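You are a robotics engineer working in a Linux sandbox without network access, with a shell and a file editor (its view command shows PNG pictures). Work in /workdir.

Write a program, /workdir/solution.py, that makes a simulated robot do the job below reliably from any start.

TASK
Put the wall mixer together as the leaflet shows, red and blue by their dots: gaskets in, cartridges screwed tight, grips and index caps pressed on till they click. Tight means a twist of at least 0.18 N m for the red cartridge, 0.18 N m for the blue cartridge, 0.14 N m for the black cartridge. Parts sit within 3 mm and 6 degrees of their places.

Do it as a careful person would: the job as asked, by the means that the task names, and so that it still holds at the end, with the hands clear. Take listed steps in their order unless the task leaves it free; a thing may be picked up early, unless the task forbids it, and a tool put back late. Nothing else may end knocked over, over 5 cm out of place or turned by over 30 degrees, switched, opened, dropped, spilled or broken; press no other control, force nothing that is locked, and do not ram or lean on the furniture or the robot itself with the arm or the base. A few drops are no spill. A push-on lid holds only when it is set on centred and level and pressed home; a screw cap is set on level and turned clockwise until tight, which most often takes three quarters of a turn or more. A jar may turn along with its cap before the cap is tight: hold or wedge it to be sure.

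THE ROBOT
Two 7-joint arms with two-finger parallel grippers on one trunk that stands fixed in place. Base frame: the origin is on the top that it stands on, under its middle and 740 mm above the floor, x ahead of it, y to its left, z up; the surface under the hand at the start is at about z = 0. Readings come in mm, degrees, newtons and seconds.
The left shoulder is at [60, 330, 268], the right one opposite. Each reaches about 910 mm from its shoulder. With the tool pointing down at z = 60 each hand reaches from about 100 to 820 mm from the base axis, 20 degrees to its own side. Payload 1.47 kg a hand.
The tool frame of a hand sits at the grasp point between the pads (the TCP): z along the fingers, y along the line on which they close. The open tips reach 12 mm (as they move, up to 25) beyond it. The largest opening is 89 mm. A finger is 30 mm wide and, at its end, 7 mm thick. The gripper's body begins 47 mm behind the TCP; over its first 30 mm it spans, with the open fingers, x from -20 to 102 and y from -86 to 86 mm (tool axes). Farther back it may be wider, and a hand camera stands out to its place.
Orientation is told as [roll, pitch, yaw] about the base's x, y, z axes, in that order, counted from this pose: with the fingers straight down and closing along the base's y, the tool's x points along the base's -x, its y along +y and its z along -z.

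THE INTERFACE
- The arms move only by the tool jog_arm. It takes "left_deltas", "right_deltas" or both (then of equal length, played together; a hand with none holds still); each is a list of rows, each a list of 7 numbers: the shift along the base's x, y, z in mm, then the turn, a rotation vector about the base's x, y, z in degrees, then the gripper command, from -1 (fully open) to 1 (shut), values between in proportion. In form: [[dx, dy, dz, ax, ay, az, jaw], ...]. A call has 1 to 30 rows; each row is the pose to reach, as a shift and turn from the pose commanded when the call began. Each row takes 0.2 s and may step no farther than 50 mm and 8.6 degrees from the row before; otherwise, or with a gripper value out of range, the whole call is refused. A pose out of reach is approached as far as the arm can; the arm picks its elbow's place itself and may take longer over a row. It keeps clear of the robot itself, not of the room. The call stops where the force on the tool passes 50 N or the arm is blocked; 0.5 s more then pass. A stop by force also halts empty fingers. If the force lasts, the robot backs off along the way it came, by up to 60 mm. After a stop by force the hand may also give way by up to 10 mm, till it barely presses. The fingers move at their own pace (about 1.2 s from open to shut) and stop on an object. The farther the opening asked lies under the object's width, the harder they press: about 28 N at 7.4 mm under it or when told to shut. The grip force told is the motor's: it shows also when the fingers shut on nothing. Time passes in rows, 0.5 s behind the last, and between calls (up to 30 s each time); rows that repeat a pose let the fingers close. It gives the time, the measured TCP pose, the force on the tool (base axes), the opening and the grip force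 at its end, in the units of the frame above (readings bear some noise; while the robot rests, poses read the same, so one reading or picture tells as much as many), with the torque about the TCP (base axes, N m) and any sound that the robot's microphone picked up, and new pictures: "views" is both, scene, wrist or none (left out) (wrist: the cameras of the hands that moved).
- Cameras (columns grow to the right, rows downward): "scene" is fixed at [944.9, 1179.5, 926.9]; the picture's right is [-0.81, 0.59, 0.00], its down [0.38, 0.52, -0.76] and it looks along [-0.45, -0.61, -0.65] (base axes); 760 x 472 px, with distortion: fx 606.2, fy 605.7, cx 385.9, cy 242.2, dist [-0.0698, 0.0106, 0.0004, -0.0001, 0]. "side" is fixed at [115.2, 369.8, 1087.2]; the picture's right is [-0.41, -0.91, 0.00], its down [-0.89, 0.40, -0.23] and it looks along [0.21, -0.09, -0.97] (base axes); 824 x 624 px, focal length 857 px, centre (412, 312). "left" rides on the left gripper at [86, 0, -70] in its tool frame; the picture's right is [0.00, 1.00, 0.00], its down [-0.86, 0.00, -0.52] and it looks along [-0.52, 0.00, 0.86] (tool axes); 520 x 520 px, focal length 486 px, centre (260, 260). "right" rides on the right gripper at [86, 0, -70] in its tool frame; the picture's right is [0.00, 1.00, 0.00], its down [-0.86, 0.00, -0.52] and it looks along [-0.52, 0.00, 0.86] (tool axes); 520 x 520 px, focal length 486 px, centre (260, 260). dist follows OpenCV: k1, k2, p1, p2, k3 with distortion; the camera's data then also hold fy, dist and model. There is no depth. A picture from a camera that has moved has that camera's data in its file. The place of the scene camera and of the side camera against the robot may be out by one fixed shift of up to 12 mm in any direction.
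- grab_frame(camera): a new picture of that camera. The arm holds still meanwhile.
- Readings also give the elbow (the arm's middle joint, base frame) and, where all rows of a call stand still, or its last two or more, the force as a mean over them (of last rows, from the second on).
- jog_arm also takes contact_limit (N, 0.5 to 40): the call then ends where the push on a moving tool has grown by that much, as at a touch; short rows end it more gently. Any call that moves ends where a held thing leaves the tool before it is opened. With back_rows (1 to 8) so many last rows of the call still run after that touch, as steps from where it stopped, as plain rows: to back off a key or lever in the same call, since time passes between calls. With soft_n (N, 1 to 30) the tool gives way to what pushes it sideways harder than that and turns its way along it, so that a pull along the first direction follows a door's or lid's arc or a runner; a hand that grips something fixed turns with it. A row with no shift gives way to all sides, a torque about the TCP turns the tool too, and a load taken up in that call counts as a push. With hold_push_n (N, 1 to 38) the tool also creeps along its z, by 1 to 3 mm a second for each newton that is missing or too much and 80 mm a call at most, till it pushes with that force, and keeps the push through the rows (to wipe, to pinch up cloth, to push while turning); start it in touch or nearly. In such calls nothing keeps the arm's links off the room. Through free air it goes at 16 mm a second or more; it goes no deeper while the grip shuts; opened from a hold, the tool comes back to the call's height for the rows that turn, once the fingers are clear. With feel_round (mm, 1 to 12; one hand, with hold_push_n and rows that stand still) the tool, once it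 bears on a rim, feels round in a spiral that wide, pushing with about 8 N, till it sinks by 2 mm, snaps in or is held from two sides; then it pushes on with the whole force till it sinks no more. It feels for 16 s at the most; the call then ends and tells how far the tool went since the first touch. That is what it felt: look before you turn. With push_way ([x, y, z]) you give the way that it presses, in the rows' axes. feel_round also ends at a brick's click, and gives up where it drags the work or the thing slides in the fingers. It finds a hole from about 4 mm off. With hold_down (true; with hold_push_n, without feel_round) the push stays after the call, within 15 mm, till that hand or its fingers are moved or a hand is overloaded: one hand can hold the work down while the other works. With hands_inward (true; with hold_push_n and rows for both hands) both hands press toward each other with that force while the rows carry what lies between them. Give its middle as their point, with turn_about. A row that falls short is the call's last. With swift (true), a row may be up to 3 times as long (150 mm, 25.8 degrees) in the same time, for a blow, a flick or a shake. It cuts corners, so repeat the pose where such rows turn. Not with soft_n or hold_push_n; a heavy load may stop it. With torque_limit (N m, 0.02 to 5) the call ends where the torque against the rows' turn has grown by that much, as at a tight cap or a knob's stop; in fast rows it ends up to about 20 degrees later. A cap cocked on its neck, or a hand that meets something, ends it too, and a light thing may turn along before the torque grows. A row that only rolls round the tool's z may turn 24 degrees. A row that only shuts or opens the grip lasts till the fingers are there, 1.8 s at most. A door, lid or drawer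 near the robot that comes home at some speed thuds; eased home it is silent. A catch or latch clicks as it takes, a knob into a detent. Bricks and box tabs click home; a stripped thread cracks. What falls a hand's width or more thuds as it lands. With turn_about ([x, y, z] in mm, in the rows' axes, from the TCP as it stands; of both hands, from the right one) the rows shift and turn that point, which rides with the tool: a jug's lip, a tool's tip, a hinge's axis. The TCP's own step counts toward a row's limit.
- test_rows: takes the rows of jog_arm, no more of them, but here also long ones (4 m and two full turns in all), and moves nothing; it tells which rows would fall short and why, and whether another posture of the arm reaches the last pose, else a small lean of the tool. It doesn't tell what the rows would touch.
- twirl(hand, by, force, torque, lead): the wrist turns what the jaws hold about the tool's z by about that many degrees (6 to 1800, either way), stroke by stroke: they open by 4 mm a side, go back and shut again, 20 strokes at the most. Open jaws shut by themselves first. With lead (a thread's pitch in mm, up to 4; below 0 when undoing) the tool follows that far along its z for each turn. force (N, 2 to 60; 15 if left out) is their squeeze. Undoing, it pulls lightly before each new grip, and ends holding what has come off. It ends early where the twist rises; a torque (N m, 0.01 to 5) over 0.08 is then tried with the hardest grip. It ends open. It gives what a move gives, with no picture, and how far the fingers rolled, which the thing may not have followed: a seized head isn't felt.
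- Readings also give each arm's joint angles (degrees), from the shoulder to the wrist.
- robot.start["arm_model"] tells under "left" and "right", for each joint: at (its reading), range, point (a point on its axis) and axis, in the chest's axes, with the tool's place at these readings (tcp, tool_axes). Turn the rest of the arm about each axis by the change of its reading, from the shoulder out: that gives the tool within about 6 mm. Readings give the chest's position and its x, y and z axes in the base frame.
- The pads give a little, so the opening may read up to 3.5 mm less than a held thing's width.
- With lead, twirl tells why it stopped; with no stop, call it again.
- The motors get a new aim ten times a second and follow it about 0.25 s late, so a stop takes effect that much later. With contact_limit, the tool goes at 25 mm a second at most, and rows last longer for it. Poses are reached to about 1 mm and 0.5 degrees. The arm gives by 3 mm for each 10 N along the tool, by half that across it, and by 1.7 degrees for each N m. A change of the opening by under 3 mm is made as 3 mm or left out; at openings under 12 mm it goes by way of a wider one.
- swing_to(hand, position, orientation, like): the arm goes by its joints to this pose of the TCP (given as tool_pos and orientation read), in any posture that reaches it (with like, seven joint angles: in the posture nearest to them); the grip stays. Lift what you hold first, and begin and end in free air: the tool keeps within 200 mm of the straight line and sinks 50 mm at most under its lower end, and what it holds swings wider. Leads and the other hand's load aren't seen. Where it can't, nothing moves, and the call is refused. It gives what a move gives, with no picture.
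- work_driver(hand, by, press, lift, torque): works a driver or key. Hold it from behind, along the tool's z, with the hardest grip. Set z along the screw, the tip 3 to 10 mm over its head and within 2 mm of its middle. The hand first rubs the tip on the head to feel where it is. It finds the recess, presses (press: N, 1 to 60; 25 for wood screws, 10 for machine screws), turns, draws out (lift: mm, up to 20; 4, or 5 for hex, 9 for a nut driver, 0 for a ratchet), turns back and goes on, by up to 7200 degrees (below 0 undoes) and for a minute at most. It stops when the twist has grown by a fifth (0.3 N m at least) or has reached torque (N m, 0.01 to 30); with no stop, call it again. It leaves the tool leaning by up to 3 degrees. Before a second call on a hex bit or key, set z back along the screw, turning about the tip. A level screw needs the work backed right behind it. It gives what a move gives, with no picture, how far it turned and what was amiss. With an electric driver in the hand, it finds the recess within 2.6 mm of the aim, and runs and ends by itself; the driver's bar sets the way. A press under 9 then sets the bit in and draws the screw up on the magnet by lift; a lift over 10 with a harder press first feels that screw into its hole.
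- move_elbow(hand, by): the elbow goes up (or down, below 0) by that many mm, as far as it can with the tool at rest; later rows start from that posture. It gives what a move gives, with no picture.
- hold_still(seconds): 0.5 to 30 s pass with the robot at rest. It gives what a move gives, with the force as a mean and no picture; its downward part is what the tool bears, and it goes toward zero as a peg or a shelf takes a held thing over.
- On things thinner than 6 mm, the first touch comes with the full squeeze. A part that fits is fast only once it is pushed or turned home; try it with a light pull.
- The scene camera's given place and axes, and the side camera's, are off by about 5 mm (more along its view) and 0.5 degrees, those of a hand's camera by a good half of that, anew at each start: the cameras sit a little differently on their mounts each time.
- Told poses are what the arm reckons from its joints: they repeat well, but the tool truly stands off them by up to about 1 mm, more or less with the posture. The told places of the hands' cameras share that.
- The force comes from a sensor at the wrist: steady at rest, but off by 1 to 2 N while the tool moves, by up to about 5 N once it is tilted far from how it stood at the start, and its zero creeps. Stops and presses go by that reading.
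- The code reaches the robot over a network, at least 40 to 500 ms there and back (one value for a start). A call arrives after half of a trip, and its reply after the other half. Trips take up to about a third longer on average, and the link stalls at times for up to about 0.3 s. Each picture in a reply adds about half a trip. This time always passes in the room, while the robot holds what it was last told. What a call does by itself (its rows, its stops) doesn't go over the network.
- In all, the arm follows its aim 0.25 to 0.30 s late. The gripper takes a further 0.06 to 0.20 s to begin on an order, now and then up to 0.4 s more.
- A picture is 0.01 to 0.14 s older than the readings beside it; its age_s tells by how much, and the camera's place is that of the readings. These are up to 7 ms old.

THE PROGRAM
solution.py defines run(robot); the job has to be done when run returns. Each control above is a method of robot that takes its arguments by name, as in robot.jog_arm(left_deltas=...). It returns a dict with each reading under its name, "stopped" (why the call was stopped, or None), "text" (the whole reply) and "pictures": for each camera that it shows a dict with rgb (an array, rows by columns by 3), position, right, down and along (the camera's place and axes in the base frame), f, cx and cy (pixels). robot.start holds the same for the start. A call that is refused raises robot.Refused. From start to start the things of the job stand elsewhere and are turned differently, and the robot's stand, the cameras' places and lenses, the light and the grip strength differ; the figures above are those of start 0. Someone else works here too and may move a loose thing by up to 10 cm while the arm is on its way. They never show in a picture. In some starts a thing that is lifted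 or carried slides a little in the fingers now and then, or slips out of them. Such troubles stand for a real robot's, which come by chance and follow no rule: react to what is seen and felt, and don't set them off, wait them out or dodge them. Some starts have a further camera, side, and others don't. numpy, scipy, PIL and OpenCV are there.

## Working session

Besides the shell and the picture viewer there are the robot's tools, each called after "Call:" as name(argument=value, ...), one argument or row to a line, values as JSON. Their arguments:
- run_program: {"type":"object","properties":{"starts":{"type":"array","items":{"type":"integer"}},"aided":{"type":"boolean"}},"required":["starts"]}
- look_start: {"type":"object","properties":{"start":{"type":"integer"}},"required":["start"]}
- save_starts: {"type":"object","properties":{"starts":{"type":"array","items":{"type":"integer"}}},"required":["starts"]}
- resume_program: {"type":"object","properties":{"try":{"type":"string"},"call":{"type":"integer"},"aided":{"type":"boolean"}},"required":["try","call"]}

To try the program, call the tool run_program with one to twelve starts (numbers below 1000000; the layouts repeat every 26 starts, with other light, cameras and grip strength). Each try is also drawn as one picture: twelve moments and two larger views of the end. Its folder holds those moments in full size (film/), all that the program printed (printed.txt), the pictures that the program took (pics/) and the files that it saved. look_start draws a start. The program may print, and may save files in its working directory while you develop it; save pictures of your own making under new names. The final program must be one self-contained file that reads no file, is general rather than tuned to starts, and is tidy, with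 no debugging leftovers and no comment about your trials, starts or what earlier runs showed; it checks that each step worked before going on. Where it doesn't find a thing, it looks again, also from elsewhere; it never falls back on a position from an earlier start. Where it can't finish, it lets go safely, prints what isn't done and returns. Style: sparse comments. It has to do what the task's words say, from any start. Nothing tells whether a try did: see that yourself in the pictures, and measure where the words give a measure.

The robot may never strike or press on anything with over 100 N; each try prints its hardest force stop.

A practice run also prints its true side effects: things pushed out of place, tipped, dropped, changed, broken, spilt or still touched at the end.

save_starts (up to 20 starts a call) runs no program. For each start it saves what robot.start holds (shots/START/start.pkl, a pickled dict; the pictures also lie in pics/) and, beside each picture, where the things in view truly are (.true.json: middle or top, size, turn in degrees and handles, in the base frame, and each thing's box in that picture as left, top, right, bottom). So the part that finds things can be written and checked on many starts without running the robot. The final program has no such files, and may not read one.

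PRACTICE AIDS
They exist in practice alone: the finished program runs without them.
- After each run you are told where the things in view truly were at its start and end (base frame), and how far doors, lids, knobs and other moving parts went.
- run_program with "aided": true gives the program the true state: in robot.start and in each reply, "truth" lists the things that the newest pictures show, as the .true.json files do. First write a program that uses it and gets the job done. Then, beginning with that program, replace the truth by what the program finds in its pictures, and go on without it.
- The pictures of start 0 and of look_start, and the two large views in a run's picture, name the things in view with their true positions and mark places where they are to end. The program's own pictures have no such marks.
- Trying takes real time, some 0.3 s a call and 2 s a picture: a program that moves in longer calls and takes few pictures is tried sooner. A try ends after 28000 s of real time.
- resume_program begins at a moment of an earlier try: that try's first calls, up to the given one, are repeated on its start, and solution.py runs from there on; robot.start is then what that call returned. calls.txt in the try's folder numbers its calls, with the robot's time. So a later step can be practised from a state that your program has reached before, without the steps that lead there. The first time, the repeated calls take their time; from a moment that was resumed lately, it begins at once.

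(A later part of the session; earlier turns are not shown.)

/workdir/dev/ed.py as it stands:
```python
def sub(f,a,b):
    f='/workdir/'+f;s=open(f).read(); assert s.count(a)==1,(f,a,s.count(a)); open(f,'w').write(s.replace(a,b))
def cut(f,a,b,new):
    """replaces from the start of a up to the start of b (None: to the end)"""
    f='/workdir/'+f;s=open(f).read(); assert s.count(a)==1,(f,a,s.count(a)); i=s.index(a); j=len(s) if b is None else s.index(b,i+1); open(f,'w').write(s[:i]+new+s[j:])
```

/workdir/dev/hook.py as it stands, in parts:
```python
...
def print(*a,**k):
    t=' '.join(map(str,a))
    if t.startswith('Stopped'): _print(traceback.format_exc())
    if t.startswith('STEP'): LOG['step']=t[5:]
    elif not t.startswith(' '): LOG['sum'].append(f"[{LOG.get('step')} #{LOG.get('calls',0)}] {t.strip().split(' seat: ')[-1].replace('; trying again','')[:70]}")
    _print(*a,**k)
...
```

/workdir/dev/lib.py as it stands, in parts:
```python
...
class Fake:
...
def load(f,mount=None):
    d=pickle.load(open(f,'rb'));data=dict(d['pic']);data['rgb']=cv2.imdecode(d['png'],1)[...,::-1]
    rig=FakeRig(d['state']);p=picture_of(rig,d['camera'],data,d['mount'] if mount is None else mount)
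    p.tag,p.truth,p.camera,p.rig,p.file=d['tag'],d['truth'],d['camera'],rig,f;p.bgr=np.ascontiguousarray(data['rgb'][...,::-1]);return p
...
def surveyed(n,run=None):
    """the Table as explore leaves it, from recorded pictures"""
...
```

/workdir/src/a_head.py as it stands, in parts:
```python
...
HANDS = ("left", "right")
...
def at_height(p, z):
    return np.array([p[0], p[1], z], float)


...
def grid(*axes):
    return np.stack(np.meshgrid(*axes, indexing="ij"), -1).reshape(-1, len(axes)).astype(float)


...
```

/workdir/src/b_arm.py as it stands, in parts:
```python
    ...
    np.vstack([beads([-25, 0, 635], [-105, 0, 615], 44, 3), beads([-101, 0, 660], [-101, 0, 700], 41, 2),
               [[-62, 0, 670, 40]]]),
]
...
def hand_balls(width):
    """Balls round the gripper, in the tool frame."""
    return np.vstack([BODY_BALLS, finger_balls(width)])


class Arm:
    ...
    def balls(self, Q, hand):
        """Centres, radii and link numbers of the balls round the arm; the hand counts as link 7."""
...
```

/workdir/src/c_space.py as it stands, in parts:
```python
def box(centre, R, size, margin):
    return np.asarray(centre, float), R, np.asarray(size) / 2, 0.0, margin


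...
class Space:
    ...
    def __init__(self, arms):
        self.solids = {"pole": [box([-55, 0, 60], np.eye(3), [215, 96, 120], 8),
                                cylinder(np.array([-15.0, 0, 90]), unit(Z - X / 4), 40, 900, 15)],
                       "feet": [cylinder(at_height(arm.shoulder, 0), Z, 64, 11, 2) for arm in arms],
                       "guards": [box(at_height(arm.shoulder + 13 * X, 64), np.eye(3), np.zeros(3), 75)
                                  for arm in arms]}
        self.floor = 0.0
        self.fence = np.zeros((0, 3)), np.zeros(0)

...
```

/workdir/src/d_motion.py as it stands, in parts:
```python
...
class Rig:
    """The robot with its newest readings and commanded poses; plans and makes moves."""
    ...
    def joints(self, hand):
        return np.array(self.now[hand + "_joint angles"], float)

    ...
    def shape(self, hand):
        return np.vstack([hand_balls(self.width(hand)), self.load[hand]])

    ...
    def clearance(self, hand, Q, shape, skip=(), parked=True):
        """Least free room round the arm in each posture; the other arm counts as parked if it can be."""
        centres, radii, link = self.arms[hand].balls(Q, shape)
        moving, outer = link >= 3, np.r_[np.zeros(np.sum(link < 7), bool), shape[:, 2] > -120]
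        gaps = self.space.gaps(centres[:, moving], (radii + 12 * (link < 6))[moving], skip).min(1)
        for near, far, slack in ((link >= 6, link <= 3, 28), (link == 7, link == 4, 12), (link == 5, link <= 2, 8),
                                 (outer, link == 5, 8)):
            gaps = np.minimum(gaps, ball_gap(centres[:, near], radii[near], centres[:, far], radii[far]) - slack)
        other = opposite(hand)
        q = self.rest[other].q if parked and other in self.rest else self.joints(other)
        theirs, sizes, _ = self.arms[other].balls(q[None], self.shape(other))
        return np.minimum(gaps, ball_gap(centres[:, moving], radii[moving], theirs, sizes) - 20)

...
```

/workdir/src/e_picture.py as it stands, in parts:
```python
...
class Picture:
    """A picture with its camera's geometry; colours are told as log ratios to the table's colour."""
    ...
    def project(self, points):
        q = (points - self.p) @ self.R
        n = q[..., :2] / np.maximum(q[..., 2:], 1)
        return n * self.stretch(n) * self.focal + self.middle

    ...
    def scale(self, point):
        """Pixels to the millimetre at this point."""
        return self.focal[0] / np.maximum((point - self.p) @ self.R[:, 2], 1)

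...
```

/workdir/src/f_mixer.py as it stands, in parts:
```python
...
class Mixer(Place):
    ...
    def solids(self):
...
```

View /workdir/tmp/m.png

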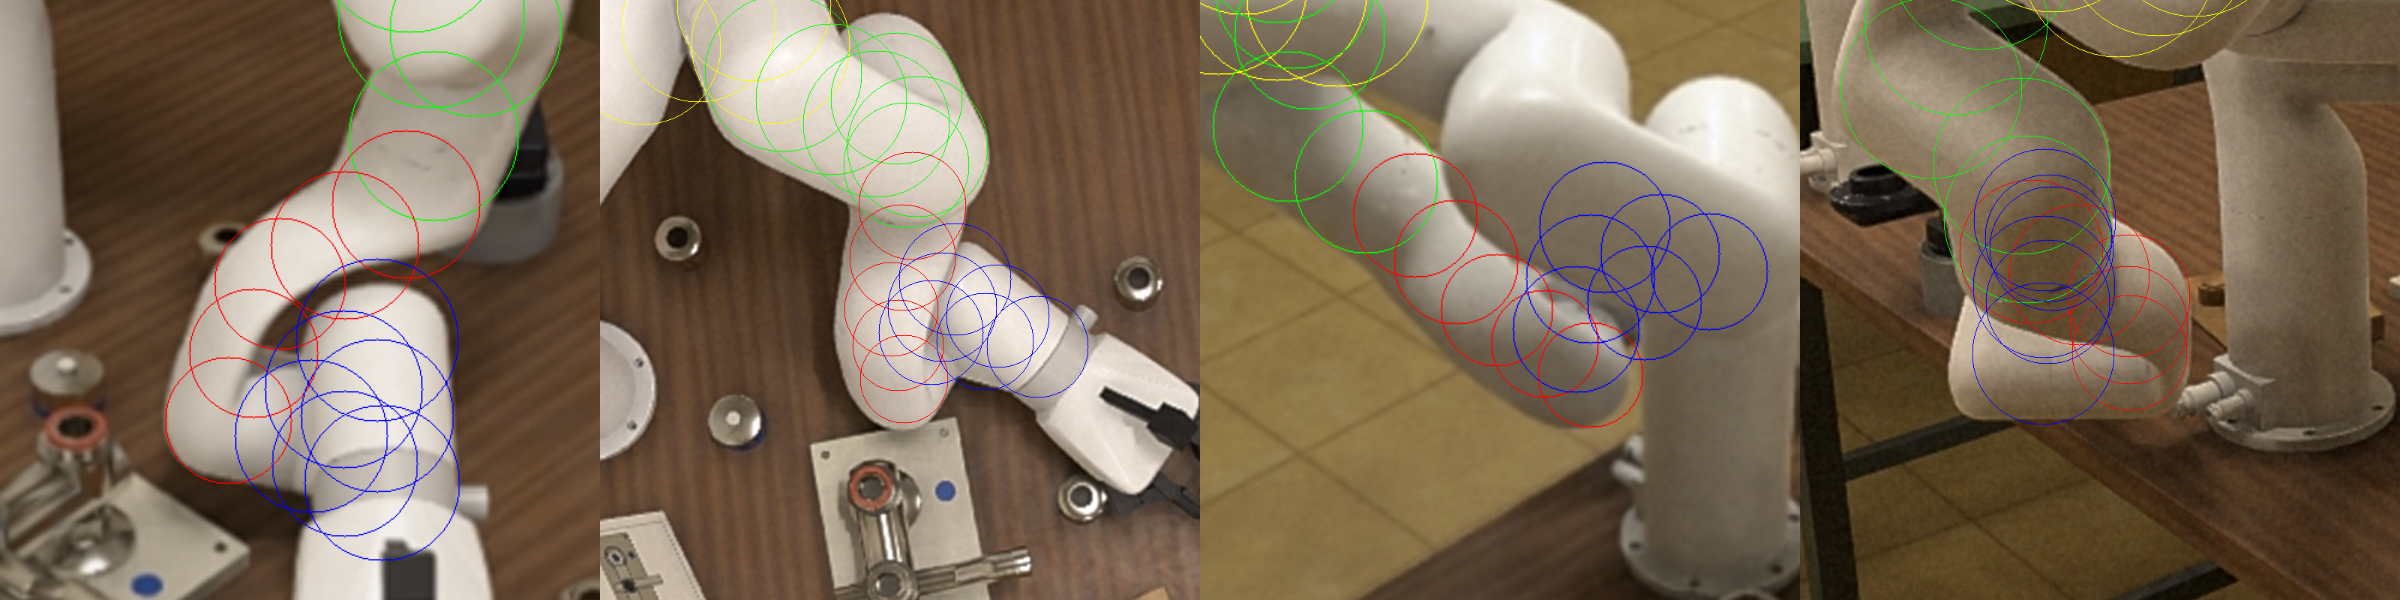

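```bash
cd /workdir && cp -r src /tmp/src_before_contact && PYTHONPATH=dev python3 - <<'E'
from ed import *
sub('src/b_arm.py',"""               [[-62, 0, 670, 40]]]),""","""               [[-62, 0, 670, 40], [-25, 28, 635, 48]]]),""")
sub('src/c_space.py',"""                       "guards":""","""                       "plugs": [box(at_height(arm.shoulder - 80 * X, 50), np.eye(3), [90, 70, 80], 10)
                                 for arm in arms],
                       "guards":""")
E
cat > dev/t_contact2.py <<'E'
from lib import *
ims=[]
def draw(rig,data,cam,focus):
    p=Picture(data);z=3;im=cv2.resize(np.ascontiguousarray(data['rgb'][...,::-1]),None,fx=z,fy=z,interpolation=cv2.INTER_CUBIC)
    for hand in HANDS:
        (c,),r,link=rig.arms[hand].balls(rig.joints(hand)[None],hand_balls(30))
        for cc,rr,l in zip(c,r,link):
            if l in(5,6): cv2.circle(im,tuple(np.int32((p.project(cc)+.5)*z)),int(rr*p.scale(cc)*z),[(0,255,0),(0,0,255),(255,0,0),(0,255,255)][l%4],1)
        if hand==focus: m=np.int32(p.project(c[link==6].mean(0))*z)
    for s in rig.space.solids['plugs']:
        C=s[0]+grid([-1,1],[-1,1],[-1,1])*s[2]
        for a,b in itertools.combinations(range(8),2):
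            if bin(a^b).count('1')==1: cv2.line(im,tuple(np.int32((p.project(C[a])+.5)*z)),tuple(np.int32((p.project(C[b])+.5)*z)),(0,255,0),1)
    im=cv2.copyMakeBorder(im,400,400,400,400,0);h=300
    im=im[max(m[1]+400-h,0):m[1]+400+h,max(m[0]+400-h,0):m[0]+400+h]
    if im.size and im.shape[0]==im.shape[1]: ims.append(cv2.resize(im,(500,500)))
for run,n in (('055_start2654',2),('056_start2661',9)):
    d=pickle.load(open(f'/workdir/runs/{run}/x_contact.pkl','rb'));T=surveyed(n);rig=T.rig;rig.now.update(d['state'])
    print(run,'clear',rig.clearance('right',rig.joints('right')[None],hand_balls(30),T.parts),rig.clearance('right',rig.joints('right')[None],hand_balls(30),[p for p in T.parts if 'grip' not in p.name]))
    for cam in ('scene','side'): draw(rig,d[cam],cam,'right')
for n in (0,3,5,7):
    rig=Rig(Fake(n));draw(rig,rig.now['pictures']['scene'],'scene','left' if n%2 else 'right')
ims=ims[:8]
cv2.imwrite('/workdir/tmp/m.png',np.vstack([np.hstack(ims[:4]),np.hstack(ims[4:])]))
E
./py dev/t_contact2.py
```

```text
055_start2654 clear [3.86] [-15.94]
056_start2661 clear [-55.21] [-55.21]Traceback (most recent call last):
  File "/workdir/dev/t_contact2.py", line 24, in <module>
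    cv2.imwrite('/workdir/tmp/m.png',np.vstack([np.hstack(ims[:4]),np.hstack(ims[4:])]))
                                     ~~~~~~~~~^^^^^^^^^^^^^^^^^^^^^^^^^^^^^^^^^^^^^^^^^
    return _nx.concatenate(arrs, 0, dtype=dtype, casting=casting)
           ~~~~~~~~~~~~~~~^^^^^^^^^^^^^^^^^^^^^^^^^^^^^^^^^^^^^^^
ValueError: all the input array dimensions except for the concatenation axis must match exactly, but along dimension 1, the array at index 0 has size 2000 and the array at index 1 has size 500
```

View /workdir/tmp/m.png

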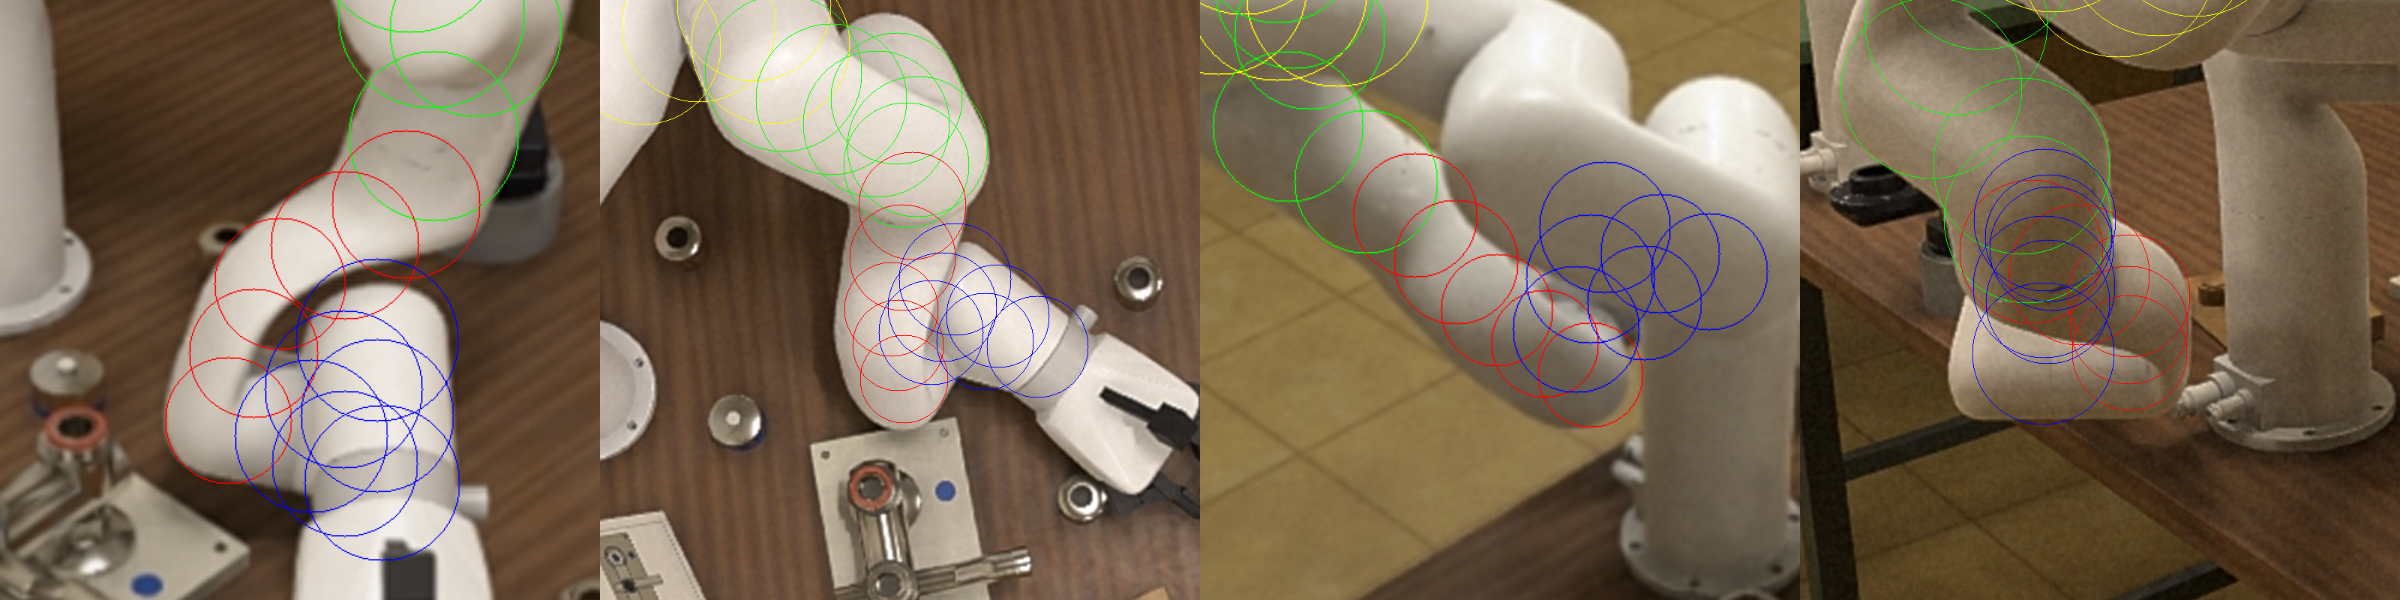

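```bash
cd /workdir && sed -i 's/^ims=ims\[:8\]/ims=(ims+[ims[0]*0]*8)[:8]/; s/for n in (0,3,5,7):/for n in range(16):/' dev/t_contact2.py && ./py dev/t_contact2.py
```

```text
055_start2654 clear [3.86] [-15.94]
056_start2661 clear [-55.21] [-55.21]
```

View /workdir/tmp/m.png

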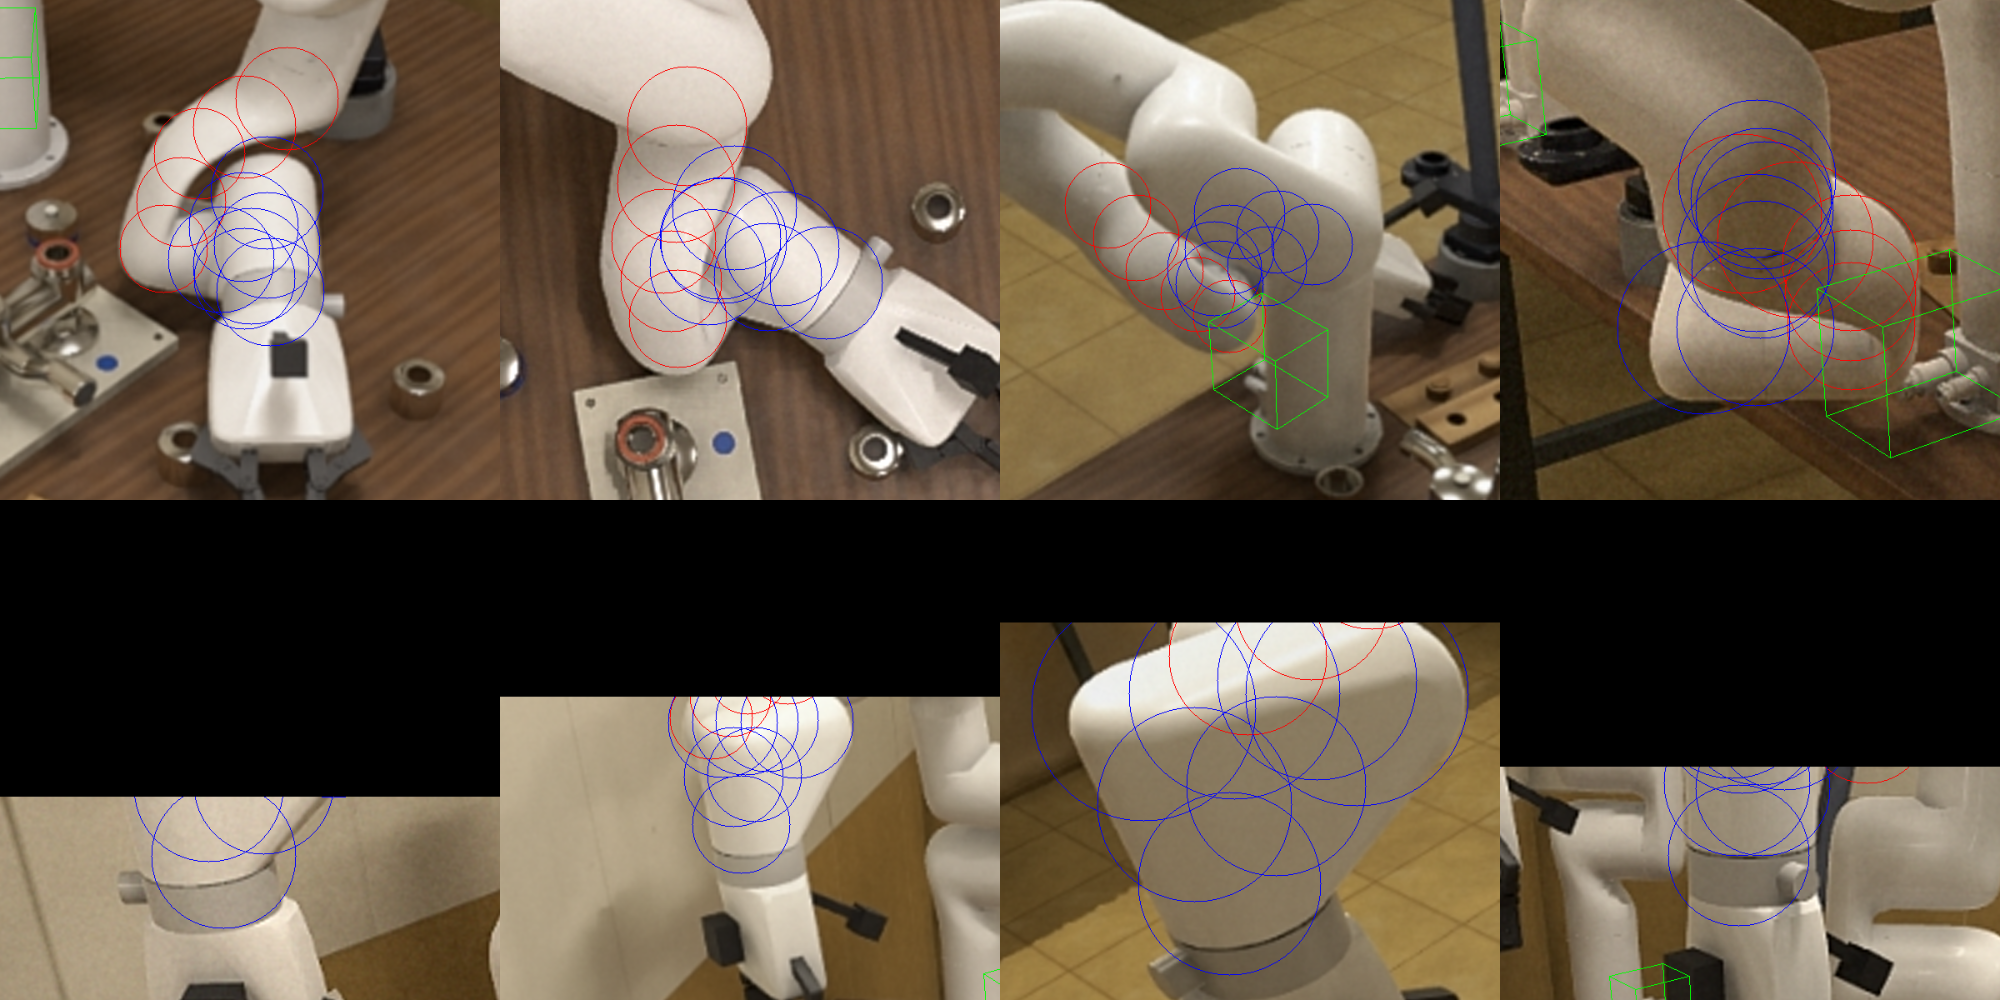

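```bash
cd /workdir && PYTHONPATH=dev python3 - <<'E'
from ed import *
sub('src/c_space.py',"arm.shoulder - 80 * X, 50), np.eye(3), [90, 70, 80], 10)","arm.shoulder - 70 * X, 45), np.eye(3), [70, 60, 70], 10)")
sub('src/d_motion.py',"(radii + 12 * (link < 6))[moving]","(radii + 6 * np.minimum(7 - link, 2))[moving]")
E
cat dev/t_kin.py | head -80; (time ./py dev/t_kin.py drop 71 60 > tmp/k_drop.txt 2>&1 &  time ./py dev/t_kin.py move 72 90 > tmp/k_move.txt 2>&1; wait); tail -5 tmp/k_drop.txt tmp/k_move.txt
```

```text
"""kinematic stress test: displaced / tumbled parts"""
from lib import *
import lib
mode,seed,count=sys.argv[1],int(sys.argv[2]),int(sys.argv[3]);only=[int(a) for a in sys.argv[4:]]
def kin(rig,A):
    def call(control,**k):
        if control=='swing_to':
            goto(rig,k['hand'],np.array(k['like']));return {'stopped':None}
        hand='left' if 'left_deltas' in k else 'right';p0,R0=rig.aim[hand];q=rig.joints(hand);stop=None
        rows=k[hand+'_deltas']
        for row in rows:
            p,R=p0+row[:3],Rotation.from_rotvec(row[3:6],degrees=True).as_matrix()@R0
            (q,),(ok,)=rig.arms[hand].solve(p,R,[q],8)
            if 'contact_limit' in k and row[2]<0:
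                low=p[2]+lowest(R,rig.width(hand))
                if A.part: low=min(low,(p+R@A.centre)[2]-A.part.depth_below(R@A.axis))
                if low<(0 if A.part else A.table.level(A.target.centre)): stop='touch';break
        w=rig.opening[hand];names=[sys._getframe(i).f_code.co_name for i in range(1,5)]
        goto(rig,hand,q)
        if 'jaws' in names: rig.now[hand+'_grip_width']=w+14*('take' in names)
        return {'stopped':stop}
    rig.call=call
def trial(i):
    rng=np.random.default_rng([seed,i]);n=int(rng.integers(16));T=surveyed(n);rig=T.rig;A=Assembly(T);kin(rig,A)
    for h in HANDS: goto(rig,h,rig.rest[h].q)
    k=int(rng.integers(2 if mode=='move' else 0,13));form,colour=STEPS[k];log=[]
    for f,c in STEPS[:k]:
        p=A.choose(f,c);p.fitted=c;T.put(p,T.mixer.seat(c,LEVELS[f][2]+p.length/2))
    part=A.target=A.choose(form,colour)
    if part.centre is None: return
    c0=part.centre
    for _ in range(200):
        a=part.axis
        if mode!='move' or c0[2]>25:
            a=turn(Z,rng.uniform(0,360))@X if form=='cartridge' or (form!='gasket' and rng.random()<0.5) else Z*(1 if form=='gasket' else rng.choice([1,-1]))
        base=c0 if mode=='move' else c0+(T.mixer.p-c0)*rng.random()
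        c,a=part.resting(base+turn(Z,rng.uniform(0,360))@X*rng.uniform(40,100),a)
        if a[2]<-0.9: a=-Z;c[2]=part.length/2
        pts=c+np.outer([-1,0,1],a)*(part.length/2-8)*(abs(a[2])<.5)
        if rig.space.distance(pts,[part,'guards']).min()>part.radius+(8 if mode=='move' else -1) and (c-T.mixer.p)@T.mixer.R[:,1]>-330: break
    T.put(part,c,a,GUESSED)
    T.calibrate=lambda h:None;T.confirm=lambda *a:True;T.eyes.snap=lambda h:True;A.check_hold=lambda look=False:None
    A.pinch_lightly=lambda w:rig.now.update({A.hand+'_grip_width':w})
    def seek(part):
        hands=sorted(T.hands,key=lambda hand:norm(rig.arms[hand].shoulder-part.centre)>750)
        got=sum(bool(T.eyes.look(hands[:1],part.centre,200,0,yaw,[part,'block'])) for yaw in T.mixer.yaw+np.array([90,210,330]))
        log.append(f'look{got}')
        if not got: raise Lost('no view')
        lying=abs(part.axis[2])<.5;T.put(part,part.centre+lying*at_height(4*part.axis+rng.normal(0,1,3),0),unit(part.axis-lying*rng.uniform(0,.05)*Z),EXAMINED)
    T.seek=seek
    def place(part,colour):
        if not rig.carry_to(A.seat_stances(A.hand,part,colour,A.centre)): raise Failed('no way to the seat')
        A.let_go()
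    A.place=place;A.fasten=lambda *a:None
    take=A.take;A.take=lambda part,pu,g:(log.append(A.hand[0]+NAMES[id(pu)]),take(part,pu,g))
    nudge=A.nudge;A.nudge=lambda part:(log.append('nudge'),nudge(part))[1]
    lib.print=lambda *a:a[0]!='STEP' and log.append(a[0].split(': ')[1][:40])
    if only:
        route=rig.route
        def r2(hand,goal,skip):
            w=route(hand,goal,skip);sys.stdout.write(f"route {rig.joints(hand).round()} -> {goal.round()} gap {rig.clearance(hand,np.array([rig.joints(hand),goal]),rig.shape(hand),skip,False)} load {len(rig.load[hand])} {w and len(w)}\n");return w
        rig.route=r2
    t=time.time();res='ok'
    try: A.install(form,colour)
    except Lost as e: res='LOST '+str(e)
    for h in HANDS:
        rig.park(h)
        if res=='ok' and np.abs(rig.joints(h)-rig.rest[h].q).max()>3: res='UNPARKED'
    if res!='ok' or len(log)>6 or only or any(len(l)>8 for l in log): print(i,'L',n,part.name,c.round(),((c-T.mixer.p)@T.mixer.R).round(),a.round(1),res,log[:12],'%.0fs'%(time.time()-t),flush=True)
    return res=='ok'
r=[trial(i) for i in only or range(count)];print(mode,'ok',r.count(True),'bad',r.count(False))
real	5m58.410s
user	5m36.834s
sys	0m4.222s

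real	6m48.478s
user	12m51.227s
sys	0m11.307s
tail: option used in invalid context -- 5
```

```bash
cd /workdir && cut -c1-260 tmp/k_drop.txt | tail -n 14; cut -c1-260 tmp/k_move.txt | tail -n 10; ./build dev/hook.py
```

```text
16 L 2 grip [ 206. -342.   22.] [112. 155.  22.] [-1.   0.2 -0. ] ok ['look3', 'rlay', 'look3', 'rstand', 'the fingers did not get down to the grip', 'look3', 'rlay', 'look3', 'rstand', 'rfit'] 10s
36 L 15 gasket [347. 338.   2.] [-35. -85.   2.] [0. 0. 1.] LOST no hand can get at the gasket ['look3', 'nudge'] 3s
48 L 0 sleeve [253. 249.  20.] [ 95. -89.  20.] [ 0.9  0.4 -0. ] ok ['look3', 'lfree', 'look3', 'lstand', 'the fingers did not get down to the slee', 'look3', 'llay', 'look3', 'lstand', 'lfit'] 10s
drop ok 59 bad 1
27 L 9 red cartridge [ 424. -221.   14.] [-129.  133.   14.] [-0.9 -0.4 -0.1] ok ['look3', 'rlay', 'look3', 'rlay', 'look3', 'rlay', 'look3', 'rstand', 'rfit'] 37s
move ok 88 bad 0
2032 solution.py
```

Call:
run_program(
  starts=[2654,2661,2652,2663,2664,2665,2666,2667],
  aided=true,
)

```text
start 2654: the program ran to its end; ended at 1172 s after 449 calls; force stops 0; side effects: none; picture: runs/057_start2654/film.png
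truly, at the start (base frame, mm): fibre gasket middle [660.0, -278.0, 20.0], turned 148.0 degrees; chrome sleeve middle [470.0, -167.0, 16.0], turned -6.0 degrees; fibre gasket middle [601.0, -241.0, 20.0], turned 148.0 degrees; chrome sleeve middle [405.0, 16.0, 16.0], turned -140.0 degrees; chrome sleeve middle [58.0, -176.0, 16.0], turned 146.0 degrees; red cartridge middle [544.0, -383.0, 15.0], turned -42.0 degrees; red banded grip middle [218.0, -82.0, 15.0], turned 124.0 degrees; red index cap middle [710.0, -479.0, 5.0], turned -38.0 degrees; blue cartridge middle [642.0, -523.0, 13.0], turned 177.0 degrees; blue banded grip middle [189.0, -277.0, 15.0], turned -25.0 degrees; blue index cap middle [667.0, -621.0, 5.0], turned 109.0 degrees; black cartridge middle [591.0, -428.0, 13.0], turned -10.0 degrees; black diverter grip middle [325.0, -86.0, 14.0], turned 172.0 degrees; wall mixer leaflet middle [317.0, -561.0, 133.0], turned 151.0 degrees; cartridge block middle [617.0, -281.0, 11.0], turned 148.0 degrees
truly, at the end (base frame, mm): fibre gasket middle [445.0, -373.0, 98.0], turned 104.0 degrees; chrome sleeve middle [389.0, -318.0, 104.0], turned -6.0 degrees; fibre gasket middle [334.0, -263.0, 98.0], turned -167.0 degrees; chrome sleeve middle [334.0, -263.0, 104.0], turned 175.0 degrees; chrome sleeve middle [443.0, -373.0, 104.0], turned 0.0 degrees; red cartridge middle [444.0, -373.0, 112.0], turned -58.0 degrees; red banded grip middle [444.0, -373.0, 142.0], turned 93.0 degrees; red index cap middle [444.0, -373.0, 156.0], turned -40.0 degrees; blue cartridge middle [334.0, -263.0, 112.0], turned 100.0 degrees; blue banded grip middle [334.0, -263.0, 142.0], turned -14.0 degrees; blue index cap middle [334.0, -263.0, 156.0], turned 91.0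 degrees; black cartridge middle [389.0, -318.0, 111.0], turned 45.0 degrees; black diverter grip middle [389.0, -318.0, 140.0], turned 142.0 degrees
                                                                                                                                                                                                                                                                                                                                                                                                                                                                                                                                                                                                                                                                                                                                                                                                                                                                                                                                                                                                                                                                                                                                                                                                                                                                                                                                                                                                                                                                                                                                                                                                                                                                                                                                                                                                                                                                                                                                                                                                                                                                                                                                                                                                                                                                                                                                          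                                                                                                                                                                              
SUMMARY t=1172 cpu=76 [cap red 0 #391] the part slipped out of the fingers

start 2661: the program ran to its end; ended at 1358 s after 548 calls; force stops 0; side effects: none; picture: runs/057_start2661/film.png
truly, at the start (base frame, mm): fibre gasket middle [120.0, -135.0, 20.0], turned -100.0 degrees; chrome sleeve middle [81.0, -465.0, 16.0], turned 65.0 degrees; fibre gasket middle [107.0, -203.0, 20.0], turned -100.0 degrees; chrome sleeve middle [202.0, -481.0, 16.0], turned -33.0 degrees; chrome sleeve middle [351.0, -575.0, 16.0], turned 22.0 degrees; red cartridge middle [378.0, -261.0, 16.0], turned 21.0 degrees; red banded grip middle [402.0, -718.0, 15.0], turned 137.0 degrees; red index cap middle [24.0, -82.0, 5.0], turned 47.0 degrees; blue cartridge middle [295.0, -157.0, 13.0], turned -126.0 degrees; blue banded grip middle [238.0, -557.0, 15.0], turned -140.0 degrees; blue index cap middle [238.0, -1.0, 5.0], turned 65.0 degrees; black cartridge middle [360.0, -154.0, 13.0], turned 98.0 degrees; black diverter grip middle [217.0, -635.0, 14.0], turned -121.0 degrees; cartridge block middle [139.0, -174.0, 11.0], turned -100.0 degrees
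truly, at the end (base frame, mm): fibre gasket middle [300.0, -272.0, 98.0], turned -112.0 degrees; chrome sleeve middle [300.0, -350.0, 104.0], turned 109.0 degrees; chrome sleeve middle [300.0, -428.0, 104.0], turned -44.0 degrees; chrome sleeve middle [300.0, -271.0, 104.0], turned 98.0 degrees; red cartridge middle [300.0, -272.0, 112.0], turned -152.0 degrees; red banded grip middle [300.0, -272.0, 142.0], turned -118.0 degrees; red index cap middle [300.0, -272.0, 156.0], turned 44.0 degrees; blue cartridge middle [300.0, -428.0, 112.0], turned 178.0 degrees; blue banded grip middle [300.0, -428.0, 142.0], turned -95.0 degrees; blue index cap middle [300.0, -428.0, 156.0], turned 3.0 degrees; black cartridge middle [300.0, -350.0, 111.0], turned -165.0 degrees; black diverter grip middle [300.0, -350.0, 140.0], turned -80.0 degrees
                                                                                                                                                                                                                                                                                                                                                                                                                                                                                                                                                                                                                                                                                                                                                                                                                                                                                                                                                                                                                                                                                                                                                                                                                                                                                                                                                                                                                                                                                                                                                                                                            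                                                                                                                                                                                                                                                                                                                                                                                                                                                                                                                                                                                                                                                                                                                                                                                                                     
SUMMARY t=1358 cpu=126 [cartridge red 1 #159] the part slipped out of the fingers | [sleeve red 0 #337] unconfirmed sleeve | [cap red 0 #476] unconfirmed red cap

start 2652: the program ran to its end; ended at 278 s after 139 calls; force stops 0; side effects: none; picture: runs/057_start2652/film.png
truly, at the start (base frame, mm): fibre gasket middle [406.0, 497.0, 20.0], turned -139.0 degrees; chrome sleeve middle [261.0, 297.0, 16.0], turned -178.0 degrees; fibre gasket middle [353.0, 452.0, 20.0], turned -139.0 degrees; chrome sleeve middle [233.0, -25.0, 16.0], turned -16.0 degrees; chrome sleeve middle [109.0, 13.0, 16.0], turned 147.0 degrees; red cartridge middle [511.0, 384.0, 13.0], turned -83.0 degrees; red banded grip middle [54.0, 178.0, 15.0], turned -73.0 degrees; red index cap middle [598.0, 659.0, 5.0], turned -50.0 degrees; blue cartridge middle [712.0, 387.0, 13.0], turned 91.0 degrees; blue banded grip middle [272.0, 60.0, 15.0], turned -170.0 degrees; blue index cap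 middle [664.0, 550.0, 5.0], turned -54.0 degrees; black cartridge middle [415.0, 433.0, 32.0], turned -105.0 degrees; black diverter grip middle [204.0, 100.0, 14.0], turned 55.0 degrees; wall mixer leaflet middle [520.0, 14.0, 133.0], turned -129.0 degrees; cartridge block middle [397.0, 455.0, 11.0], turned -139.0 degrees
truly, at the end (base frame, mm): fibre gasket middle [334.0, 192.0, 98.0], turned -148.0 degrees; chrome sleeve middle [261.0, 297.0, 16.0], turned -178.0 degrees; fibre gasket middle [444.0, 302.0, 98.0], turned -163.0 degrees; chrome sleeve middle [233.0, -25.0, 16.0], turned -16.0 degrees; chrome sleeve middle [109.0, 13.0, 16.0], turned 147.0 degrees; red cartridge middle [630.0, 215.0, 13.0], turned -91.0 degrees; red banded grip middle [54.0, 178.0, 15.0], turned -73.0 degrees; red index cap middle [598.0, 659.0, 5.0], turned -50.0 degrees; blue cartridge middle [712.0, 387.0, 13.0], turned 91.0 degrees; blue banded grip middle [272.0, 60.0, 15.0], turned -170.0 degrees; blue index cap middle [664.0, 550.0, 5.0], turned -54.0 degrees; black cartridge middle [415.0, 433.0, 32.0], turned -105.0 degrees; black diverter grip middle [204.0, 100.0, 14.0], turned 55.0 degrees
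                                                                                                                                                                                                                                                                                                                                                                                                                                                                                                                                                                                                                                                                                                                                                                                                                                                                                                                                                                                                                                                                                                                                                                                                                                                                                                                                                                                                                                                                                                                                                                                                                                                                                                                                                                                                                                                                                                                                                                                                                                                                                                                                                                                                                                                                                                                                                                                                                   
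SUMMARY t=278 cpu=40 [cartridge red 1 #118] the part slipped out of the fingers | [cartridge red 3 #137] Stopped: no hand can get at the red cartridge. Not done: cartridge on

start 2663: the program ran to its end; ended at 1176 s after 382 calls; force stops 0; side effects: none; picture: runs/057_start2663/film.png
truly, at the start (base frame, mm): fibre gasket middle [504.0, 526.0, 20.0], turned -142.0 degrees; chrome sleeve middle [165.0, 254.0, 16.0], turned -105.0 degrees; fibre gasket middle [449.0, 483.0, 20.0], turned -142.0 degrees; chrome sleeve middle [217.0, 352.0, 16.0], turned -80.0 degrees; chrome sleeve middle [67.0, 159.0, 16.0], turned -81.0 degrees; red cartridge middle [614.0, 354.0, 13.0], turned 152.0 degrees; red banded grip middle [173.0, -14.0, 15.0], turned -108.0 degrees; red index cap middle [672.0, 660.0, 5.0], turned 164.0 degrees; blue cartridge middle [564.0, 612.0, 13.0], turned -148.0 degrees; blue banded grip middle [252.0, 125.0, 15.0], turned 98.0 degrees; blue index cap middle [661.0, 554.0, 5.0], turned 2.0 degrees; black cartridge middle [511.0, 461.0, 32.0], turned -108.0 degrees; black diverter grip middle [313.0, -86.0, 14.0], turned -91.0 degrees; wall mixer leaflet middle [590.0, 57.0, 133.0], turned -145.0 degrees; cartridge block middle [493.0, 484.0, 11.0], turned -142.0 degrees
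truly, at the end (base frame, mm): fibre gasket middle [334.0, 193.0, 98.0], turned 128.0 degrees; chrome sleeve middle [389.0, 247.0, 104.0], turned -105.0 degrees; fibre gasket middle [444.0, 302.0, 98.0], turned -178.0 degrees; chrome sleeve middle [334.0, 192.0, 104.0], turned -140.0 degrees; chrome sleeve middle [444.0, 302.0, 104.0], turned -26.0 degrees; red cartridge middle [444.0, 303.0, 112.0], turned -47.0 degrees; red banded grip middle [444.0, 303.0, 142.0], turned -47.0 degrees; red index cap middle [444.0, 303.0, 156.0], turned 60.0 degrees; blue cartridge middle [334.0, 192.0, 112.0], turned -15.0 degrees; blue banded grip middle [334.0, 192.0, 142.0], turned 98.0 degrees; blue index cap middle [334.0, 192.0, 156.0], turned -27.0 degrees; black cartridge middle [389.0, 247.0, 111.0], turned -153.0 degrees; black diverter grip middle [389.0, 247.0, 140.0], turned -15.0 degrees
                                                                                                                                                                                                                                                                                                                                                                                                                                                                                                                                                                                                                                                                                                                                                                                                                                                                                                                                                                                                                                                                                                                                                                                                                                                                                                                                                                                                                                                                                                                                                      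                                                                                                                                                                                                                                                                                                                                                                                                                                                                                                                                                                                                                                                                                                                                                                                                                                                                                                                                                                                                                      
SUMMARY t=1176 cpu=56

start 2664: the program ran to its end; ended at 1100 s after 417 calls; force stops 0; side effects: none; picture: runs/057_start2664/film.png
truly, at the start (base frame, mm): fibre gasket middle [492.0, 580.0, 20.0], turned -158.0 degrees; chrome sleeve middle [248.0, 349.0, 16.0], turned -34.0 degrees; fibre gasket middle [427.0, 554.0, 20.0], turned -158.0 degrees; chrome sleeve middle [226.0, 179.0, 16.0], turned 3.0 degrees; chrome sleeve middle [193.0, 273.0, 16.0], turned -122.0 degrees; red cartridge middle [590.0, 371.0, 13.0], turned -85.0 degrees; red banded grip middle [138.0, 86.0, 15.0], turned 128.0 degrees; red index cap middle [562.0, 665.0, 5.0], turned -47.0 degrees; blue cartridge middle [536.0, 539.0, 32.0], turned -141.0 degrees; blue banded grip middle [253.0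, 62.0, 15.0], turned -107.0 degrees; blue index cap middle [637.0, 465.0, 5.0], turned -57.0 degrees; black cartridge middle [480.0, 516.0, 32.0], turned -124.0 degrees; black diverter grip middle [209.0, -2.0, 14.0], turned 15.0 degrees; wall mixer leaflet middle [512.0, 40.0, 133.0], turned -145.0 degrees; cartridge block middle [469.0, 543.0, 11.0], turned -158.0 degrees
truly, at the end (base frame, mm): fibre gasket middle [334.0, 193.0, 98.0], turned 127.0 degrees; chrome sleeve middle [445.0, 302.0, 104.0], turned -112.0 degrees; chrome sleeve middle [335.0, 192.0, 104.0], turned 33.0 degrees; chrome sleeve middle [389.0, 247.0, 104.0], turned 78.0 degrees; red cartridge middle [444.0, 303.0, 112.0], turned 42.0 degrees; red banded grip middle [444.0, 303.0, 142.0], turned 158.0 degrees; red index cap middle [444.0, 303.0, 156.0], turned -123.0 degrees; blue cartridge middle [334.0, 192.0, 112.0], turned 144.0 degrees; blue banded grip middle [334.0, 192.0, 142.0], turned -91.0 degrees; blue index cap middle [334.0, 192.0, 156.0], turned -89.0 degrees; black diverter grip middle [389.0, 247.0, 140.0], turned 23.0 degrees
                                                                                                                                                                                                                                                                                                                                                                                                                                                                                                                                                                                                                                                                                                                                                                                                                                                                                                                                                                                                                                                                                                                                                                                                                                                                                                    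                                                                                                                                                                                                                                                                                                                                                                                                                                                                                                                                                                                                                                                                                                                                                                                                                                                                                                                                                                                                                                                                                                                                            
SUMMARY t=1100 cpu=57 [sleeve black 0 #206] the part slipped out of the fingers | [diverter grip black 0 #326] the part slipped out of the fingers

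start 2665: the program ran to its end; ended at 1278 s after 422 calls; force stops 0; side effects: none; picture: runs/057_start2665/film.png
truly, at the start (base frame, mm): fibre gasket middle [100.0, -123.0, 20.0], turned -64.0 degrees; chrome sleeve middle [182.0, -396.0, 16.0], turned 70.0 degrees; fibre gasket middle [130.0, -186.0, 20.0], turned -64.0 degrees; chrome sleeve middle [78.0, -466.0, 16.0], turned 85.0 degrees; chrome sleeve middle [87.0, -651.0, 16.0], turned 49.0 degrees; red cartridge middle [319.0, -172.0, 13.0], turned 37.0 degrees; red banded grip middle [247.0, -706.0, 15.0], turned 108.0 degrees; red index cap middle [249.0, 4.0, 5.0], turned 113.0 degrees; blue cartridge middle [269.0, -83.0, 13.0], turned 113.0 degrees; blue banded grip middle [194.0, -582.0, 15.0], turned -141.0 degrees; blue index cap middle [452.0, -19.0, 5.0], turned 13.0 degrees; black cartridge middle [184.0, -66.0, 13.0], turned 85.0 degrees; black diverter grip middle [357.0, -576.0, 14.0], turned 157.0 degrees; cartridge block middle [138.0, -144.0, 11.0], turned -64.0 degrees; wall mixer leaflet middle [533.0, -383.0, 133.0], turned -93.0 degrees
truly, at the end (base frame, mm): fibre gasket middle [300.0, -428.0, 98.0], turned 26.0 degrees; chrome sleeve middle [301.0, -272.0, 104.0], turned 56.0 degrees; chrome sleeve middle [300.0, -428.0, 104.0], turned 53.0 degrees; chrome sleeve middle [301.0, -350.0, 104.0], turned 64.0 degrees; red cartridge middle [300.0, -272.0, 112.0], turned 117.0 degrees; red banded grip middle [300.0, -272.0, 142.0], turned -178.0 degrees; red index cap middle [300.0, -272.0, 156.0], turned 23.0 degrees; blue cartridge middle [300.0, -428.0, 112.0], turned -138.0 degrees; blue banded grip middle [300.0, -428.0, 142.0], turned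 -111.0 degrees; blue index cap middle [300.0, -428.0, 156.0], turned -108.0 degrees; black cartridge middle [300.0, -350.0, 111.0], turned -75.0 degrees; black diverter grip middle [300.0, -350.0, 140.0], turned 157.0 degrees
                                                                                                                                                                                                                                                                                                                                                                                                                                                                                                                                                                                                                                                                                                                                                                                                                                                                                                                                                                                                                                                                                                                                                                                                                                                                                                                                                                                                                                                                                                                                                                                                                                                                                                                                                                                                                                                                                                                                                                                                                                                                                                                                                                                                                                                             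                                                                                                                                                                                                                                                             
SUMMARY t=1278 cpu=73 [sleeve blue 0 #281] the fingers missed the sleeve

start 2666: the program ran to its end; ended at 1320 s after 468 calls; force stops 0; side effects: none; picture: runs/057_start2666/film.png
truly, at the start (base frame, mm): fibre gasket middle [528.0, 614.0, 20.0], turned -149.0 degrees; chrome sleeve middle [351.0, 417.0, 16.0], turned -25.0 degrees; fibre gasket middle [468.0, 578.0, 20.0], turned -149.0 degrees; chrome sleeve middle [211.0, 121.0, 16.0], turned 176.0 degrees; chrome sleeve middle [311.0, 29.0, 16.0], turned -110.0 degrees; red cartridge middle [577.0, 307.0, 13.0], turned 163.0 degrees; red banded grip middle [281.0, -70.0, 15.0], turned -4.0 degrees; red index cap middle [768.0, 652.0, 5.0], turned -24.0 degrees; blue cartridge middle [751.0, 419.0, 13.0], turned -41.0 degrees; blue banded grip middle [263.0, 197.0, 15.0], turned 145.0 degrees; blue index cap middle [697.0, 394.0, 5.0], turned 127.0 degrees; black cartridge middle [634.0, 498.0, 13.0], turned -36.0 degrees; black diverter grip middle [127.0, 238.0, 14.0], turned 70.0 degrees; wall mixer leaflet middle [641.0, 110.0, 133.0], turned -138.0 degrees; cartridge block middle [511.0, 573.0, 11.0], turned -149.0 degrees
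truly, at the end (base frame, mm): fibre gasket middle [369.0, 228.0, 98.0], turned 135.0 degrees; chrome sleeve middle [370.0, 228.0, 104.0], turned -55.0 degrees; fibre gasket middle [479.0, 339.0, 98.0], turned 180.0 degrees; chrome sleeve middle [425.0, 283.0, 104.0], turned -139.0 degrees; chrome sleeve middle [480.0, 338.0, 104.0], turned -80.0 degrees; red cartridge middle [479.0, 338.0, 112.0], turned 86.0 degrees; red banded grip middle [479.0, 338.0, 142.0], turned 56.0 degrees; red index cap middle [479.0, 338.0, 156.0], turned -12.0 degrees; blue cartridge middle [369.0, 228.0, 112.0], turned 58.0 degrees; blue banded grip middle [369.0, 228.0, 142.0], turned 176.0 degrees; blue index cap middle [369.0, 228.0, 156.0], turned 156.0 degrees; black cartridge middle [424.0, 283.0, 111.0], turned 60.0 degrees; black diverter grip middle [424.0, 283.0, 140.0], turned 102.0 degrees
                                                                                                                                                                                                                                                                                                                                                                                                                                                                                                                                                                                                                                                                                                                                                                                                                                                                                                                                                                                                                                                                                                                                                                                                                                                                                                                                                                                                                                                                                                                                                           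                                                                                                                                                                                                                                                                                                                                                                                                                                                                                                                                                                                                                                                                                                                                                                                                                                                                                                                                                                                                                 
SUMMARY t=1320 cpu=77

start 2667: the program ran to its end; ended at 1301 s after 451 calls; force stops 0; side effects: none; picture: runs/057_start2667/film.png
truly, at the start (base frame, mm): fibre gasket middle [447.0, 530.0, 20.0], turned -110.0 degrees; chrome sleeve middle [277.0, 276.0, 16.0], turned 30.0 degrees; fibre gasket middle [423.0, 464.0, 20.0], turned -110.0 degrees; chrome sleeve middle [216.0, 395.0, 16.0], turned 17.0 degrees; chrome sleeve middle [105.0, 159.0, 16.0], turned 164.0 degrees; red cartridge middle [531.0, 329.0, 13.0], turned -26.0 degrees; red banded grip middle [190.0, 8.0, 15.0], turned 29.0 degrees; red index cap middle [669.0, 613.0, 5.0], turned -153.0 degrees; blue cartridge middle [714.0, 515.0, 13.0], turned -112.0 degrees; blue banded grip middle [263.0, 72.0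, 15.0], turned -151.0 degrees; blue index cap middle [710.0, 423.0, 5.0], turned -149.0 degrees; black cartridge middle [649.0, 365.0, 13.0], turned -122.0 degrees; black diverter grip middle [190.0, 136.0, 14.0], turned 46.0 degrees; wall mixer leaflet middle [532.0, 12.0, 133.0], turned -133.0 degrees; cartridge block middle [459.0, 488.0, 11.0], turned -110.0 degrees
truly, at the end (base frame, mm): fibre gasket middle [444.0, 302.0, 98.0], turned -151.0 degrees; chrome sleeve middle [334.0, 192.0, 104.0], turned 14.0 degrees; fibre gasket middle [334.0, 193.0, 98.0], turned -125.0 degrees; chrome sleeve middle [390.0, 248.0, 104.0], turned 122.0 degrees; chrome sleeve middle [444.0, 303.0, 104.0], turned 179.0 degrees; red cartridge middle [444.0, 303.0, 112.0], turned 57.0 degrees; red banded grip middle [444.0, 303.0, 142.0], turned 74.0 degrees; red index cap middle [444.0, 303.0, 156.0], turned -138.0 degrees; blue cartridge middle [334.0, 192.0, 112.0], turned 87.0 degrees; blue banded grip middle [334.0, 192.0, 142.0], turned -121.0 degrees; blue index cap middle [334.0, 192.0, 156.0], turned 107.0 degrees; black cartridge middle [389.0, 247.0, 111.0], turned 105.0 degrees; black diverter grip middle [389.0, 247.0, 140.0], turned 106.0 degrees
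                                                                                                                                                                                                                                                                                                                                                                                                                                                                                                                                                                                                                                                                                                                                                                                                                                                                                                                                                                                                                                                                                                                                                                                                                                                                                                                                                                                                                                                                                                                                                                                                                                                                                                                                                                                                                                                                                                                                                                                                                                                                                                                                                                                                                                                                                                                                                                                                                                                                                                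                          
SUMMARY t=1300 cpu=74 [cartridge blue 1 #219] unconfirmed blue cartridge
```

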